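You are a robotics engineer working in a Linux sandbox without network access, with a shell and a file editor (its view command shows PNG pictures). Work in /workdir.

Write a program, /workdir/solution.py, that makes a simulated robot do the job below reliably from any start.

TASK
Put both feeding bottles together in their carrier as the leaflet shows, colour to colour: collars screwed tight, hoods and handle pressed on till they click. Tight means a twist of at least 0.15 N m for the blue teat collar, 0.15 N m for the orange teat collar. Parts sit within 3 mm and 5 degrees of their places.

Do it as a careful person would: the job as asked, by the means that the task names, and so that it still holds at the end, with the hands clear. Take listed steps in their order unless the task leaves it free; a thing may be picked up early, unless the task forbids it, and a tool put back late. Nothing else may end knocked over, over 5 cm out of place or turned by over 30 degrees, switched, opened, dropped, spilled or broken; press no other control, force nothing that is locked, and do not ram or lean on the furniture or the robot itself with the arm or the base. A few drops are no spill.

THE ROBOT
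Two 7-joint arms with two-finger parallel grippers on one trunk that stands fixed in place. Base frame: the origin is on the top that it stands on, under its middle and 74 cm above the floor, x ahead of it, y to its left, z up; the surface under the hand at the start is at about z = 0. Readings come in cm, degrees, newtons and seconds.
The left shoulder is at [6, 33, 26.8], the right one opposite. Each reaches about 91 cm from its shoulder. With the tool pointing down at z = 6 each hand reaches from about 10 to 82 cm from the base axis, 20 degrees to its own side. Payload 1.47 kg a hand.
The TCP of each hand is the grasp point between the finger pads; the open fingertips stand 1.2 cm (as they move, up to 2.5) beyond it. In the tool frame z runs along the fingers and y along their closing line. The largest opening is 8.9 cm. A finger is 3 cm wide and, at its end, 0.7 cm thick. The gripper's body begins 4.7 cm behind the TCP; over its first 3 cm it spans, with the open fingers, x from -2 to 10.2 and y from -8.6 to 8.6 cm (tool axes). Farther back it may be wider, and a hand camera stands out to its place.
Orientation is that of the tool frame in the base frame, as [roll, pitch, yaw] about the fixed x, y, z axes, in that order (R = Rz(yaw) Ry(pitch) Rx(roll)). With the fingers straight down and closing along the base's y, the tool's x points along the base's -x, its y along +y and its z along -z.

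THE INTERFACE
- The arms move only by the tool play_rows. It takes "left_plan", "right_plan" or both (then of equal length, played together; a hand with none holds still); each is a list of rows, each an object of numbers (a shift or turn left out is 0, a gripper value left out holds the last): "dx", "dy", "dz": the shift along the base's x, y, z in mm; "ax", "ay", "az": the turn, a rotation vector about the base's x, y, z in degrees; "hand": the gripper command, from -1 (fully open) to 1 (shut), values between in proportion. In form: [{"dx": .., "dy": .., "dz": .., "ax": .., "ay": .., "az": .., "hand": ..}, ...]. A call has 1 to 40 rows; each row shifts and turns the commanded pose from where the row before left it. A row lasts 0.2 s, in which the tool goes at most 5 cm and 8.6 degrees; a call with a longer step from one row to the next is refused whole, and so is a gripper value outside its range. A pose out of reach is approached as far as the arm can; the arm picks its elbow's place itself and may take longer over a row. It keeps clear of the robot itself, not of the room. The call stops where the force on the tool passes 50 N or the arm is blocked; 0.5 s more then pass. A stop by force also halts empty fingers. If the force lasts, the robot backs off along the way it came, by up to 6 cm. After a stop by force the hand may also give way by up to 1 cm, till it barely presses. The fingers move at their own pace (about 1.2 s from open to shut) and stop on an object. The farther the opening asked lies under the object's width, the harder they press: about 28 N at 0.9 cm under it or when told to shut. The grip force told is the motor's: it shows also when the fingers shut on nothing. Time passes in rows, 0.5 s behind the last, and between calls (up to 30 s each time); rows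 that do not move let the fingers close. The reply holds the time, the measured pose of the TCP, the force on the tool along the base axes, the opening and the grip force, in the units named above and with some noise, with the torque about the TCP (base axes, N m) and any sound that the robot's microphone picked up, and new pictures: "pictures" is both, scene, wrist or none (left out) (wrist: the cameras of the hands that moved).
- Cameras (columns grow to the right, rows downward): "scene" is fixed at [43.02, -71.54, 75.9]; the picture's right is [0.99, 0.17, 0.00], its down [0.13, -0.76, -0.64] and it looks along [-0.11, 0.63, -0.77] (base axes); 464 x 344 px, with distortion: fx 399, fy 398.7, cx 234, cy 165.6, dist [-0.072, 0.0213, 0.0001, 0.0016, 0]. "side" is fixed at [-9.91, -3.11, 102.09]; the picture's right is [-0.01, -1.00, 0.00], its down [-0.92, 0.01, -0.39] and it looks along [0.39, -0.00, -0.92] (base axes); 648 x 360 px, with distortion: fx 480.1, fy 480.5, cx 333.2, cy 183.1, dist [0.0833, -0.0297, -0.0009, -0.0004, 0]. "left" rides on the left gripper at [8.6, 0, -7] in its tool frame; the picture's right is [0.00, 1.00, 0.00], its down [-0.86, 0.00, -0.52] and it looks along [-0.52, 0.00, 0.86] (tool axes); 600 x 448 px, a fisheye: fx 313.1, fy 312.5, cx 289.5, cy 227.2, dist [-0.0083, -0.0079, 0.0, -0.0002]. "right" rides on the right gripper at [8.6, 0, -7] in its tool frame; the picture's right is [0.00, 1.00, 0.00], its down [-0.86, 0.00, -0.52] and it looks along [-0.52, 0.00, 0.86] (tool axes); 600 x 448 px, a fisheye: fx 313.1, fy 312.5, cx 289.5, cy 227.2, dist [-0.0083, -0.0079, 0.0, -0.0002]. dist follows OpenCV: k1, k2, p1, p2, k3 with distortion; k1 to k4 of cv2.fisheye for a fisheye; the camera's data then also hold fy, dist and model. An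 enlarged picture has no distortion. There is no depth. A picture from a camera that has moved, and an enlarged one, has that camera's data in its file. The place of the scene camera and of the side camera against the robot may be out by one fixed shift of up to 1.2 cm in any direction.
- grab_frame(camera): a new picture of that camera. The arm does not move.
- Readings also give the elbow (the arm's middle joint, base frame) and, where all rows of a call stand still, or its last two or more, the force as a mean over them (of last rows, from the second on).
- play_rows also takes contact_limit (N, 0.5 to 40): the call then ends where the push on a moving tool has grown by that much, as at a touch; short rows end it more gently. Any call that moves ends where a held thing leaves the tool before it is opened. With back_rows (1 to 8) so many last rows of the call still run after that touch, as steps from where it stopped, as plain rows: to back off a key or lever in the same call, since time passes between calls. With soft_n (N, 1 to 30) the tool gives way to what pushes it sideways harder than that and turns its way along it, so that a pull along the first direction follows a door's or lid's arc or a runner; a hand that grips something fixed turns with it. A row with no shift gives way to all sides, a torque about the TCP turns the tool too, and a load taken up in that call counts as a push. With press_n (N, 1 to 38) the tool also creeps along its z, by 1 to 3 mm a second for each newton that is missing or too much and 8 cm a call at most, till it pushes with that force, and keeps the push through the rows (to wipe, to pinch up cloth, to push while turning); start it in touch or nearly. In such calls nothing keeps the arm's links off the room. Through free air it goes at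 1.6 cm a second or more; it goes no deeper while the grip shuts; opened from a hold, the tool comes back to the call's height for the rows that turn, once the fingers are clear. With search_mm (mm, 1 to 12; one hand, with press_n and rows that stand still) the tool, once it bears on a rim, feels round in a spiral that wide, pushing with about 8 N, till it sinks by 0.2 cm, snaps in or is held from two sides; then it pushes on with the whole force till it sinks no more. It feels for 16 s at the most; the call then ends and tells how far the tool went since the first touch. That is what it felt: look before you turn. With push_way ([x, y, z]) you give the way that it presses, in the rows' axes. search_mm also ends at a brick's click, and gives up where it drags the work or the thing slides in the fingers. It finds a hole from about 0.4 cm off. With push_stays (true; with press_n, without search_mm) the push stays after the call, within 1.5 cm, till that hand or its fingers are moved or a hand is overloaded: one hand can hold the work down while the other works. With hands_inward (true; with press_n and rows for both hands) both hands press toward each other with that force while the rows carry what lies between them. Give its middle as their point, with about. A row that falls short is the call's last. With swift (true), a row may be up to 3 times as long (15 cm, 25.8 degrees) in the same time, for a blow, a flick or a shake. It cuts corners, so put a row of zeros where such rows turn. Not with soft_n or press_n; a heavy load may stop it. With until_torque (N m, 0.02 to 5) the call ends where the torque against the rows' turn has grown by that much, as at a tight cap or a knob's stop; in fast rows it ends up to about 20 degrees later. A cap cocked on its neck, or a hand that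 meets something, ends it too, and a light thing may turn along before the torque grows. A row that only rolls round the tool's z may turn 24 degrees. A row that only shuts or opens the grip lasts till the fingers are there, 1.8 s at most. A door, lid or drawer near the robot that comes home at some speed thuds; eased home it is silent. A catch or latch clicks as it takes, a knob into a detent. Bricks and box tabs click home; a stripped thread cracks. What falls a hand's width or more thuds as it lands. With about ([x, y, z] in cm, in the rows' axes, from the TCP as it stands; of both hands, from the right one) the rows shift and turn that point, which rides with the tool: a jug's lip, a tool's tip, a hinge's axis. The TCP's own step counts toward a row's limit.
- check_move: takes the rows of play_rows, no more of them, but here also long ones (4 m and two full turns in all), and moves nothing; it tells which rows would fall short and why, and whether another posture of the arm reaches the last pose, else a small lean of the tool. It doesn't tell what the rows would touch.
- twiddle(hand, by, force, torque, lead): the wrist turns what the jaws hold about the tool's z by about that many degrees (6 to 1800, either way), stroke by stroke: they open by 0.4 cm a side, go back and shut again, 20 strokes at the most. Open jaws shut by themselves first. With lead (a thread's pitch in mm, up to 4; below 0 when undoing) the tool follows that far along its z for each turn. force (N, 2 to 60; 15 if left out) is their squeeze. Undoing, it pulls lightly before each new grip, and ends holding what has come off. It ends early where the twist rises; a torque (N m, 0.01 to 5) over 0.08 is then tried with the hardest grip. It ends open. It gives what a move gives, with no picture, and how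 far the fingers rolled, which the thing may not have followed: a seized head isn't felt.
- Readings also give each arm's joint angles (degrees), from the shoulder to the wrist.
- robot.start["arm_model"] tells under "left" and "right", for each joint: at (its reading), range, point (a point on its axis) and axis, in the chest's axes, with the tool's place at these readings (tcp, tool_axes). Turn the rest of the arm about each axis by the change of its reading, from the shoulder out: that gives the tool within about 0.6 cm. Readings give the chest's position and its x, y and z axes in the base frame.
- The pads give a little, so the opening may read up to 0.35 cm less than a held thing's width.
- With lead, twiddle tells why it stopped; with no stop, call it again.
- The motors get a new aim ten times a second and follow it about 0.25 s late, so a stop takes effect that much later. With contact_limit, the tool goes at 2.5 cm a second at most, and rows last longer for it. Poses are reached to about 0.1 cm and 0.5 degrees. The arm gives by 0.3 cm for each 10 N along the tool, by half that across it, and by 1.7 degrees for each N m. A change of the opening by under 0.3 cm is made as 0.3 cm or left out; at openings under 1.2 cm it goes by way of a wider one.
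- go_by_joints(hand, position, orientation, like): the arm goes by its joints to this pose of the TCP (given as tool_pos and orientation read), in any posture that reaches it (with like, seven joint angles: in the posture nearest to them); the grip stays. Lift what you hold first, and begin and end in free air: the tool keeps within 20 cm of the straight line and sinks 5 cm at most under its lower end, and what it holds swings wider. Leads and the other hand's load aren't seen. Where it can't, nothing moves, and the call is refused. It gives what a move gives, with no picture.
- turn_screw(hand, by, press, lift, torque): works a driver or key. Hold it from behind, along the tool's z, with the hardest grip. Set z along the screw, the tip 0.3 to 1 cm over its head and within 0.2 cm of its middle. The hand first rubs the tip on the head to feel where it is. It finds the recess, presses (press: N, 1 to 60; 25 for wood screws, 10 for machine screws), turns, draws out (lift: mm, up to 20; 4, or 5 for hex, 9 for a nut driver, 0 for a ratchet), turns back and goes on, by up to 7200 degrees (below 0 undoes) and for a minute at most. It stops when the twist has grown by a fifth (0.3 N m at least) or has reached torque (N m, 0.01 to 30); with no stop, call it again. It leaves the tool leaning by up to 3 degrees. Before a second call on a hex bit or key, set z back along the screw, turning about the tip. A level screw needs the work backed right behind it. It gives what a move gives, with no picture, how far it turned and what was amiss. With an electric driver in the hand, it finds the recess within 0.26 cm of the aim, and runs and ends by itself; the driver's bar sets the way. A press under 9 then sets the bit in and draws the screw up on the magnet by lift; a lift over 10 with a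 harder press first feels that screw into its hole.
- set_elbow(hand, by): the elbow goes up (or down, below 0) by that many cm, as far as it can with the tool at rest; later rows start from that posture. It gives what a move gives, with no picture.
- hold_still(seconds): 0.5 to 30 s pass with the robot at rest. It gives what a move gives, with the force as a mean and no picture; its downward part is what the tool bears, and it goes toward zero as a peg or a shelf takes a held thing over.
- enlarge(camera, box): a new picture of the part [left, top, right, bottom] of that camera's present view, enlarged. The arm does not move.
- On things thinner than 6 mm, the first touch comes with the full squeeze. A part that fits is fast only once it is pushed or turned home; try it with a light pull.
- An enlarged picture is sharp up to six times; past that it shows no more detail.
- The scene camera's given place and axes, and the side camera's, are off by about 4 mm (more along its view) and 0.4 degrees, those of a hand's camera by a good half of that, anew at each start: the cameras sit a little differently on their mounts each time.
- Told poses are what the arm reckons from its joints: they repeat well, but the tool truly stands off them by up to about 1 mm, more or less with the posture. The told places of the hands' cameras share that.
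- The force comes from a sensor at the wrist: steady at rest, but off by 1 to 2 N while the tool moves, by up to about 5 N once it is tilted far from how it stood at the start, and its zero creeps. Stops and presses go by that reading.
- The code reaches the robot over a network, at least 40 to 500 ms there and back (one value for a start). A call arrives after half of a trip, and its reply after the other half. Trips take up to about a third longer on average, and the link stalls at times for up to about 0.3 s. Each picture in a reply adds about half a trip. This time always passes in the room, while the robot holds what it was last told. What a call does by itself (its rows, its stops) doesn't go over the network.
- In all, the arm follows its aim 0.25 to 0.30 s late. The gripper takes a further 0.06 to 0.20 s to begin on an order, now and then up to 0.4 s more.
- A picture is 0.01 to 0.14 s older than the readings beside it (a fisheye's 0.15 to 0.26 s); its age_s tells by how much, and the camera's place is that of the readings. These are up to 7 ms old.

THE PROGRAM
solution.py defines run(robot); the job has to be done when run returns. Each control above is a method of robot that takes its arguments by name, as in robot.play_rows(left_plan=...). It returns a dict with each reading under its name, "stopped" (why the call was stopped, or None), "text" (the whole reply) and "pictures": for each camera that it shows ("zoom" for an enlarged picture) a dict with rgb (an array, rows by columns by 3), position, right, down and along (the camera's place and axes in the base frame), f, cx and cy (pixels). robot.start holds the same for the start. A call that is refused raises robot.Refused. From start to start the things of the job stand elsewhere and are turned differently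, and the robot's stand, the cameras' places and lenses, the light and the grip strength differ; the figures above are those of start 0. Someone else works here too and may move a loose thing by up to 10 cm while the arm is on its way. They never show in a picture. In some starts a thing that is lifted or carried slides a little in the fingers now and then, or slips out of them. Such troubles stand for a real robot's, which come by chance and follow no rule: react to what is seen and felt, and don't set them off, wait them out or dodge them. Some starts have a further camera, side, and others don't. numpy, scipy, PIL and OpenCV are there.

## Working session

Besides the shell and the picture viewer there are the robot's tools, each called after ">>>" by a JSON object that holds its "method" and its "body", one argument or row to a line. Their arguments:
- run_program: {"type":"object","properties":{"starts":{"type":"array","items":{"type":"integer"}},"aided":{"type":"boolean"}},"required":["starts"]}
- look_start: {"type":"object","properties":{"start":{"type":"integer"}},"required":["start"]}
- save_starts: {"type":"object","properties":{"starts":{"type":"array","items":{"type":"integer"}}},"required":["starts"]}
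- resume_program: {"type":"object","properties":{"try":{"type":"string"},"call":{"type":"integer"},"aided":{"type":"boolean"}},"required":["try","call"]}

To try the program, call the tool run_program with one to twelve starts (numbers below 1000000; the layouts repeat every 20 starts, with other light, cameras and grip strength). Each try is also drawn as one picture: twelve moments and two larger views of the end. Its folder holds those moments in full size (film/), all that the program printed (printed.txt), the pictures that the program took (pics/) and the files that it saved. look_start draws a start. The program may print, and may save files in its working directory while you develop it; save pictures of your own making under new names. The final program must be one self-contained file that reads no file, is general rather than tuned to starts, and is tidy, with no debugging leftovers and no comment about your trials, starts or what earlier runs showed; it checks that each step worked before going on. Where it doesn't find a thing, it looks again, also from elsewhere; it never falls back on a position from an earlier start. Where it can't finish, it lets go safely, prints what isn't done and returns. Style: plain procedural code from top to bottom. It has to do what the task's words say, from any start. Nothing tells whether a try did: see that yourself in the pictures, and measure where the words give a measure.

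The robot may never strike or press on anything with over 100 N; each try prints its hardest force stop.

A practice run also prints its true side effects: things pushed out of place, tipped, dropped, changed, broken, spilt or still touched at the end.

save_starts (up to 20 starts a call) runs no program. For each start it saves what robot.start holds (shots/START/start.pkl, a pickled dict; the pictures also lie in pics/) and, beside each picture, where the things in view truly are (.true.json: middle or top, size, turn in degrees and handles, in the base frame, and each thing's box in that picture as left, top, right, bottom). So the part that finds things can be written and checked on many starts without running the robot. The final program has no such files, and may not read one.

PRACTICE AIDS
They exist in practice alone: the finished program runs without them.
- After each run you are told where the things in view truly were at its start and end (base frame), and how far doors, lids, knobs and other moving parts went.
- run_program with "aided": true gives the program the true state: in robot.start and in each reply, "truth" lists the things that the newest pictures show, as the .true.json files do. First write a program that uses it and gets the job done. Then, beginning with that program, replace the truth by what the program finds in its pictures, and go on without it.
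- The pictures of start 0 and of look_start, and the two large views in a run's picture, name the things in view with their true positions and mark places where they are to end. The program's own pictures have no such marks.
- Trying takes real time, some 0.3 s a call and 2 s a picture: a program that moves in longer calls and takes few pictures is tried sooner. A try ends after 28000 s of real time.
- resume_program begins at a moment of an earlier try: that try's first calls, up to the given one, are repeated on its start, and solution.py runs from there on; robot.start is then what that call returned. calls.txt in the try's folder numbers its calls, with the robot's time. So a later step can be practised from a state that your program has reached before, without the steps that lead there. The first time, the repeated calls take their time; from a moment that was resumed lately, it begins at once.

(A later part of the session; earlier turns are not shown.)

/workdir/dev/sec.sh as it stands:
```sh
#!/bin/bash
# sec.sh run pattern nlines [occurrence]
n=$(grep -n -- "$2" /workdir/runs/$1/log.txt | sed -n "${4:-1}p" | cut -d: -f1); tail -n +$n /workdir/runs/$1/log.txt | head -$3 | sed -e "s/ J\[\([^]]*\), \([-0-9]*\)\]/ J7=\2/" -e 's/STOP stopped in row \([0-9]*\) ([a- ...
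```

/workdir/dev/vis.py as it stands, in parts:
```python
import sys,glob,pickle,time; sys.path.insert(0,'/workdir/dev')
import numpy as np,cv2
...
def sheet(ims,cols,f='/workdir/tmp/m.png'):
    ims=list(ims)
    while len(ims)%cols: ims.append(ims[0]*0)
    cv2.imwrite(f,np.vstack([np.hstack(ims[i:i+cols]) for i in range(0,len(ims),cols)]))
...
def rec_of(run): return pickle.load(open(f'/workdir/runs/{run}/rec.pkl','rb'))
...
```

```bash
cd /workdir; cat > dev/summ.py <<'E'
import sys,re,glob,numpy as np,pickle
from collections import defaultdict
E=defaultdict(list)
for d in sorted(glob.glob(f'/workdir/runs/{sys.argv[1]}_start*'),key=lambda d:int(d.split('start')[1])):
    L=open(d+'/log.txt').read().split('\n'); ev=[]; last=''
    for l in L:
        if l.startswith('  #'):
            last=l.split()[0]
            m=re.search(r"'heard': '([^']*)'",l)
            if m: ev.append(f"{last}:{m[1]}"+(re.search(r"press_n': (\d+)",l)[1] if 'press_n' in l else ''))
            if 'search_mm' in l: ev.append(last+':search')
            if 'REFUSED' in l: ev.append(last+':REFUSED')
            if 'out of reach' in l: ev.append(last+':reach')
            if 'STOP' in l and 'as much as was asked' not in l and 'torque' not in l.split('STOP')[1]: ev.append(last+':'+l.split('STOP')[1][:110])
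            continue
        m=re.match(r' = (\w+)\((.*?)\).* ERR (\w+) (\S+) (\S+) (\S+) tilt',l)
        if m:
            e=np.array(m.group(4,5,6),float); E[m[1],m[3]].append(e)
            if abs(e).max()>0.25: ev.append(f'{last}:{m[1]} {m[3]} err {e}')
        m=re.match(r' = measure_grip\((.*?)\) -> \((.*?),(.*?)\)',l)
        if m and (float(m[2])>0.3 or float(m[3])<0.55): ev.append(f'{last}:slid {m[1]} {m[2]} {m[3]}')
        if '-> False' in l or '-> (False' in l or l.startswith('!!') or '>> relocate' in l: ev.append(last+':'+l.strip()[:90])
        if l.startswith('<< twist_tight'): ev.append('twist '+l.split('->')[1].strip())
        if l.startswith('real'): ev.append(l)
    n=sum(l.startswith('>> fetch') for l in L)
    print(d.split('/')[-1],'fetches',n,' | '.join(ev))
if len(sys.argv)>2:
  for k,v in sorted(E.items()): v=np.array(v); print(k,len(v),'med',np.median(v,0).round(2),'rms xy %.2f z %.2f'%(np.sqrt(np.mean(v[:,:2]**2)),np.sqrt(np.mean(v[:,2]**2))),'p90 %.2f'%np.percentile(np.hypot(*v[:,:2].T),90))
E
python3 dev/summ.py 018 1; dev/sec.sh 018_start0 'put_in(right handle' 30
```

```text
018_start0 fetches 11 #99:search | #99: stopped in row 3 (left hand): it sank and bears again, or is held from two sides; the commanded pose is now t | #116:search | #116: stopped in row 3 (right hand): it sank and bears again, or is held from two sides; the commanded pose is now  | twist 0.41 | twist 0.42 | #255:snap | #283:snap16 | #286:locate_part handle err [-0.14  0.02 -0.4 ] | #289:locate_part handle err [-0.24  0.02 -0.4 ] | #295:measure_grip handle err [-0.05 -0.32 -0.41] | #298:search | #298: stopped in row 3 (right hand): it sank and bears again, or is held from two sides; the commanded pose is now  | #308:snap16 | real 1392 cpu 20
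018_start2 fetches 12 #81:measure_grip vent err [ 0.02 -0.43 -0.27] | #81:slid blue vent 0.43 0.81 | #83:measure_grip vent err [ 0.01 -0.39 -0.3 ] | #86:search | #86: stopped in row 3 (left hand): it sank and bears again, or is held from two sides; the commanded pose is now t | #102:search | #119:search | #135:search | #135: stopped in row 3 (right hand): it sank and bears again, or is held from two sides; the commanded pose is now  | twist 0.58 | twist 0.51 | #248:slid blue hood 0.35 0.72 | #262:snap16 | #266:locate_part hood err [0.84 9.14 0.05] | #266:= locate_part(orange hood) -> False ERR hood 0.84 9.14 0.05 tilt 0/0 | #266:>> relocate(orange hood [ 28.64 -22.16   0.4 ] right) | #290:snap16 | #293:locate_part handle err [-0.19 -0.06 -0.4 ] | #296:locate_part handle err [-0.32 -0.06 -0.4 ] | #302:measure_grip handle err [-0.18 -0.5  -0.43] | #305:search | #305: stopped in row 3 (right hand): it sank and bears again, or is held from two sides; the commanded pose is now  | #316:snap22 | real 1531 cpu 21
018_start3 fetches 11 #101:search | #118:search | #143: stopped in row 20 (right hand): the arm was blocked (arm near the robot's body); the commanded pose is now th | #149: stopped in row 21 (right hand): the arm was blocked (arm near the robot's body); the commanded pose is now th | #155: stopped in row 20 (right hand): the arm was blocked (arm near the robot's body); the commanded pose is now th | twist 0.56 | twist 0.49 | #261:snap16 | #285:snap16 | #308:snap16 | real 1460 cpu 20
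018_start4 fetches 11 #101:search | #118:search | #118: stopped in row 3 (right hand): it sank and bears again, or is held from two sides; the commanded pose is now  | twist 0.42 | #193:search | twist 0.41 | #258:snap | #285:snap | #292:locate_part handle err [-0.21 -0.03 -0.4 ] | #295:locate_part handle err [-0.29 -0.04 -0.4 ] | #301:measure_grip handle err [-0.29 -0.12 -0.4 ] | #304:search | #314:snap16 | real 1689 cpu 21
018_start5 fetches 11 #100:search | #117:search | twist 0.47 | twist 0.46 | #263:snap16 | #275:slid orange hood 0.48 0.84 | #289:snap16 | #292:locate_part handle err [-0.22  0.02 -0.4 ] | #295:locate_part handle err [-0.3   0.01 -0.4 ] | #300:measure_grip handle err [-0.1  -0.26 -0.38] | #303:search | #314:snap22 | real 1479 cpu 20
018_start6 fetches 9 #41:reach | #61:= locate_part(orange vent) -> False ERR vent 0.17 -0.01 0.00 tilt 0/0 | #61:>> relocate(orange vent [ 39.97 -25.51   0.7 ] right) | #104:search | #104: stopped in row 3 (left hand): it sank and bears again, or is held from two sides; the commanded pose is now t | #121:search | twist 0.74 | #195:search | #198:locate_carrier carrier err [ 0.26  0.17 -0.  ] | #198:locate_stack bottle err [ 0.46  0.43 -0.  ] | #198:measure_seat collar err [0.51 0.43 0.3 ] | #198:= measure_seat(orange collar) -> (False,<[37.72  0.9  10.8 ] l1.4 h107>,0.33) ERR collar 0 | #199:>> relocate(orange collar [37.72  0.9  10.8 ] left) | #230:!! relocate(orange collar [37.72  0.9  10.8 ] left) Unfinished('the orange collar is nowhe | #230:!! fit_part(orange collar) Unfinished('the orange collar is nowhere to be seen') | real 1085 cpu 18
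('locate_carrier', 'carrier') 177 med [ 0.03 -0.02  0.  ] rms xy 0.07 z 0.00 p90 0.15
('locate_part', 'bottle') 24 med [-0.  0.  0.] rms xy 0.07 z 0.00 p90 0.16
('locate_part', 'collar') 24 med [ 0.02 -0.04  0.  ] rms xy 0.07 z 0.00 p90 0.14
('locate_part', 'handle') 10 med [-0.22 -0.01 -0.4 ] rms xy 0.16 z 0.36 p90 0.30
('locate_part', 'hood') 21 med [-0.02 -0.01  0.05] rms xy 1.42 z 0.05 p90 0.15
('locate_part', 'teat') 24 med [ 0.07 -0.02 -0.05] rms xy 0.07 z 0.05 p90 0.15
('locate_part', 'vent') 24 med [ 0.04 -0.01  0.  ] rms xy 0.05 z 0.00 p90 0.10
('locate_stack', 'bottle') 138 med [ 0.02 -0.01  0.  ] rms xy 0.09 z 0.00 p90 0.17
('measure_grip', 'bottle') 12 med [ 0.03 -0.01  0.03] rms xy 0.08 z 0.07 p90 0.16
('measure_grip', 'collar') 12 med [ 0.02  0.03 -0.02] rms xy 0.07 z 0.03 p90 0.14
('measure_grip', 'handle') 5 med [-0.1  -0.26 -0.4 ] rms xy 0.24 z 0.36 p90 0.45
('measure_grip', 'hood') 12 med [-0.02 -0.02  0.  ] rms xy 0.06 z 0.09 p90 0.11
('measure_grip', 'teat') 12 med [0.04 0.   0.  ] rms xy 0.07 z 0.03 p90 0.20
('measure_grip', 'vent') 13 med [ 0.02 -0.05  0.02] rms xy 0.13 z 0.12 p90 0.34
('measure_seat', 'bottle') 12 med [ 0.   -0.05  0.08] rms xy 0.07 z 0.08 p90 0.15
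('measure_seat', 'collar') 12 med [0.02 0.01 0.04] rms xy 0.15 z 0.10 p90 0.17
('measure_seat', 'handle') 5 med [ 0.02 -0.01  0.07] rms xy 0.03 z 0.08 p90 0.07
('measure_seat', 'hood') 10 med [-0.04 -0.02 -0.04] rms xy 0.07 z 0.09 p90 0.16
('measure_seat', 'teat') 12 med [ 0.04 -0.02 -0.04] rms xy 0.07 z 0.07 p90 0.13
('measure_seat', 'vent') 12 med [ 0.   -0.04  0.02] rms xy 0.07 z 0.03 p90 0.15
>> put_in(right handle)
>> aim(right handle)
 = choose_placing(right handle) -> 80.00 
  #294 t681 r n22  p[27.39,-0.25,24.23] o[-0.2,80.1] F[-0.4,-0.5,-0.3] Tz0.00 w3.31/22 J7=18  
  #295 t682 r n1 {pictures: wrist} p[27.4,-0.24,24.26] o[-0.2,80.1] F[-0.4,-0.4,-0.2] Tz0.00 w3.31/22 J7=18  
 = measure_grip(handle) -> (0.05,0.87) ERR handle -0.05 -0.32 -0.41 tilt 0/0
 = locate_carrier() -> True ERR carrier -0.00 0.02 -0.00 tilt 0/0
  #296 t684 r n3  p[27.52,-0.23,23.15] o[-0.2,80.1] F[-0.2,-0.4,-0.4] Tz0.00 w3.31/22 J7=18  
<< aim(right handle) -> 80.00 
  #297 t686 r n11 {contact_limit: 4} p[27.54,-0.16,21.57] o[-0.2,80.1] F[-0.3,-0.5,0.5] Tz0.00 w3.31/22 J7=19 STOP6 force
  #298 t694 r n3 {press_n: 6,search_mm: 3,push_way: [0,0,-1]} p[27.15,-0.33,20.11] o[0.1,80.2] F[-0.2,-0.5,4.7] Tz0.00 w3.31/22 J7=19 STOP stopped in row 3 (right hand): 
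<< put_in(right handle) -> True 
  #299 t696 r n2  p[27.16,-0.33,20.1] o[0.1,80.1] F[-0.3,-0.5,-0.0] Tz0.00 w5.04/0 J7=19  
  #300 t697 r n3  p[27.12,-0.38,24.83] o[0.1,80.1] F[-0.3,-0.4,-0.3] Tz0.00 w5.04/0 J7=18  
  #301 t698 r n1 {pictures: wrist} p[27.13,-0.38,24.82] o[0.1,80.1] F[-0.3,-0.4,-0.2] Tz-0.01 w5.04/0 J7=18  
 = locate_carrier() -> True ERR carrier -0.01 -0.01 -0.00 tilt 0/0
 = measure_seat(handle) -> (True,<[27.26 -0.19  1.52] l0.1 h-0>,0.84) ERR handle 0.07 0.03 0.02 tilt 0/0
<< fit_part(handle) -> right 
>> press_home(right handle)
  #302 t700 r n4  p[27.34,-0.16,25.66] o[0.1,80.1] F[-0.3,-0.4,-0.2] Tz0.00 w6.05/0 J7=17  
  #303 t702 r n1 {pictures: wrist} p[27.33,-0.16,25.65] o[0.1,80.1] F[-0.3,-0.4,-0.4] Tz0.00 w6.05/0 J7=17  
 = locate_carrier() -> True ERR carrier -0.03 -0.02 -0.00 tilt 0/0
  #304 t703 r n2  p[27.24,-0.25,24.83] o[0.0,80.1] F[-0.2,-0.3,-0.2] Tz0.01 w6.05/0 J7=17  
  #305 t705 r n2  p[27.23,-0.24,24.82] o[0.0,80.1] F[-0.1,-0.3,-0.1] Tz0.01 w0.00/23 J7=17  
  #306 t708 r n12 {contact_limit: 4} p[27.27,-0.18,22.13] o[0.0,80.1] F[-0.2,-0.2,0.5] Tz0.00 w0.00/23 J7=18 STOP9 force
  #307 t710 r n6 {press_n: 10} p[27.26,-0.03,22.11] o[-0.1,80.1] F[-0.4,-1.1,9.3] Tz0.00 w0.00/22 J7=18  
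  #308 t712 r n6 {press_n: 16} p[27.31,-0.08,22.02] o[-0.1,80.1] F[-0.4,-2.2,14.5] Tz0.02 w0.00/22 J7=18  {heard: snap}
  #309 t714 r n3  p[27.27,-0.2,26.19] o[-0.1,80.2] F[-0.2,-0.5,-0.3] Tz0.00 w0.00/23 J7=17  
  #310 t718 r n16  p[32.98,-45.98,32.02] o[-0.1,-14.8] F[-0.4,-0.6,-0.1] Tz0.00 w0.00/22 J7=46  
real 1392 cpu 20
```

```bash
cd /workdir && dev/sec.sh 018_start6 'put_in(left orange collar' 22; echo; dev/sec.sh 018_start6 '#40 ' 3 1 330;  dev/sec.sh 018_start6 '#58 ' 7; echo; dev/sec.sh 018_start2 '#77 ' 22; python3 - <<'E'
import sys; sys.path.insert(0,'/workdir/dev')
from vis import *
ims=[]
for run,n in (('018_start6',192),('018_start6',198),('018_start6',61),('018_start2',78),('018_start2',81),('018_start2',83)):
    R=rec_of(run)
    while not R[n][2].get('pictures'): n-=1
    p=list(R[n][2]['pictures'].values())[0]; im=cv2.convertScaleAbs(p['rgb'][:,:,::-1],alpha=1.25); cv2.putText(im,f'{run} {n}',(4,14),0,0.5,(0,255,255),1); ims.append(im)
sheet(ims,3)
E
```

```text
>> put_in(left orange collar)
>> aim(left orange collar)
 = choose_placing(left orange collar) -> 0.00 
  #191 t434 l n16  p[37.42,0.46,20.71] o[25.0,-0.2] F[0.1,-0.6,-0.7] Tz-0.04 w4.67/23 J7=39  
  #192 t435 l n1 {pictures: wrist} p[37.39,0.45,20.69] o[25.0,-0.1] F[0.1,-0.6,-0.7] Tz-0.05 w4.67/23 J7=39  
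 = measure_grip(orange collar) -> (0.03,0.95) ERR collar 0.04 0.03 -0.01 tilt 0/0
 = locate_carrier() -> True ERR carrier 0.17 -0.07 0.00 tilt 0/0
 = locate_stack(orange) -> 0.61 ERR bottle 0.21 -0.04 -0.00 tilt 0/0
  #193 t437 l n3  p[37.67,0.57,19.68] o[25.0,-0.1] F[0.6,-0.6,-0.8] Tz-0.04 w4.67/23 J7=39  
<< aim(left orange collar) -> 0.00 
  #194 t441 l n17 {contact_limit: 4} p[37.65,0.55,14.22] o[24.5,-0.2] F[0.2,-0.5,-0.7] Tz-0.04 w4.67/23 J7=38 STOP16 force
  #195 t458 l n3 {press_n: 6,search_mm: 3,push_way: [0,0,-1]} p[37.44,0.41,13.6] o[24.8,0.6] F[-0.2,-0.4,4.8] Tz-0.02 w4.67/23 J7=39  {the left tool went since the first 
<< put_in(left orange collar) -> True 
  #196 t460 l n2  p[37.45,0.43,13.6] o[24.8,0.6] F[0.0,-0.3,-0.5] Tz-0.02 w6.40/0 J7=39  
  #197 t462 l n3  p[37.27,0.44,18.1] o[25.3,0.6] F[-0.1,-0.3,-0.9] Tz-0.03 w6.40/0 J7=39  
  #198 t462 l n1 {pictures: wrist} p[37.28,0.45,18.09] o[25.3,0.6] F[-0.0,-0.3,-0.8] Tz-0.02 w6.40/0 J7=39  
 = locate_carrier() -> True ERR carrier 0.26 0.17 -0.00 tilt 0/0
 = locate_stack(orange) -> 0.25 ERR bottle 0.46 0.43 -0.00 tilt 0/0
 = measure_seat(orange collar) -> (False,<[37.72  0.9  10.8 ] l1.4 h107>,0.33) ERR collar 0.51 0.43 0.30 tilt 1/0
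  #199 t464 l n2  p[37.27,0.42,18.16] o[25.3,0.6] F[-0.1,-0.2,-1.0] Tz-0.01 w8.87/0 J7=39  
>> relocate(orange collar [37.72  0.9  10.8 ] left)
  #200 t467 l n11  p[39.83,-1.17,31.0] o[-9.9,-45.4] F[0.3,0.2,0.5] Tz-0.01 w8.87/0 J7=-4  

  #40 t93 l n22  p[32.93,46.01,32.0] o[0.0,15.1] F[0.3,0.0,-0.1] Tz0.00 w6.84/0 J7=-12  
  #41 t98 r n25  p[32.46,-34.04,22.5] o[0.1,-173.9] F[0.1,-0.5,0.1] Tz0.00 w7.60/0 J7=175  {right hand out of reach,approached as far as the arm can: row 22 (row 22: joint 1,3,7 at its end (1 is at the shoulder); short by 0.6 cm and 6.0 degrees)}
>> fetch(orange bottle)
  #58 t134 r n1 {pictures: wrist} p[40.14,-25.2,13.49] o[0.1,-45.0] F[-0.1,-0.3,0.0] Tz0.00 w4.20/0 J7=79  
 = locate_part(orange vent) -> True ERR vent 0.17 -0.01 0.00 tilt 0/0
  #59 t136 r n2  p[39.99,-25.5,12.35] o[0.1,-45.0] F[-0.1,-0.3,0.1] Tz0.00 w4.20/0 J7=79  
  #60 t138 r n8 {contact_limit: 5} p[39.97,-25.5,9.77] o[-0.3,-45.0] F[-0.1,-0.3,0.0] Tz0.00 w4.20/0 J7=78  
  #61 t139 r n1 {pictures: wrist} p[39.97,-25.5,9.78] o[-0.3,-45.0] F[-0.2,-0.3,0.0] Tz-0.01 w4.20/0 J7=78  
 = locate_part(orange vent) -> False ERR vent 0.17 -0.01 0.00 tilt 0/0
>> relocate(orange vent [ 39.97 -25.51   0.7 ] right)

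  #77 t163 l n2  p[39.29,35.05,9.82] o[0.0,15.1] F[-0.1,-0.1,0.2] Tz0.01 w1.75/24 J7=33  
  #78 t164 l n1 {pictures: wrist} p[39.29,35.05,9.82] o[0.0,15.1] F[-0.1,-0.1,0.3] Tz0.01 w1.75/24 J7=33  
  #79 t165 l n4  p[39.28,35.08,11.92] o[0.0,15.1] F[-0.2,0.0,-0.2] Tz0.00 w1.75/24 J7=34  
<< fetch(blue vent) -> left 
>> put_in(left blue vent)
>> aim(left blue vent)
 = choose_placing(left blue vent) -> 70.00 
  #80 t169 l n16  p[33.43,-0.53,22.35] o[0.1,69.9] F[-0.2,-0.1,0.1] Tz0.00 w1.75/24 J7=123  
  #81 t170 l n1 {pictures: wrist} p[33.45,-0.51,22.35] o[0.1,69.9] F[-0.3,0.0,0.0] Tz0.00 w1.75/24 J7=123  
 = measure_grip(blue vent) -> (0.43,0.81) ERR vent 0.02 -0.43 -0.27 tilt 1/0
 = locate_carrier() -> True ERR carrier -0.01 -0.08 0.00 tilt 0/0
 = locate_stack(blue) -> 0.78 ERR bottle 0.05 -0.09 -0.00 tilt 0/0
  #82 t171 l n2  p[33.48,-0.21,21.72] o[0.7,69.9] F[-0.3,-0.2,-0.2] Tz0.00 w1.75/24 J7=122  
  #83 t172 l n1 {pictures: wrist} p[33.48,-0.22,21.72] o[0.7,69.9] F[-0.2,-0.1,-0.0] Tz0.00 w1.75/24 J7=122  
 = measure_grip(blue vent) -> (0.03,0.82) ERR vent 0.01 -0.39 -0.30 tilt 0/1
 = locate_carrier() -> True ERR carrier -0.01 -0.07 0.00 tilt 0/0
 = locate_stack(blue) -> 0.85 ERR bottle 0.03 -0.08 0.00 tilt 0/0
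  #84 t173 l n2  p[33.48,-0.22,21.72] o[0.7,69.9] F[-0.1,-0.1,0.0] Tz0.00 w1.75/24 J7=122  
<< aim(left blue vent) -> 70.00 
  #85 t178 l n20 {contact_limit: 4} p[33.55,-0.18,15.02] o[0.7,69.9] F[0.0,-0.2,-0.1] Tz0.00 w1.75/24 J7=120 STOP19 force
  #86 t187 l n3 {press_n: 6,search_mm: 3,push_way: [0,0,-1]} p[33.82,-0.19,14.09] o[1.5,70.2] F[-0.3,0.3,5.4] Tz0.00 w1.75/24 J7=118 STOP stopped in row 3 (left hand): it
<< put_in(left blue vent) -> True 
```

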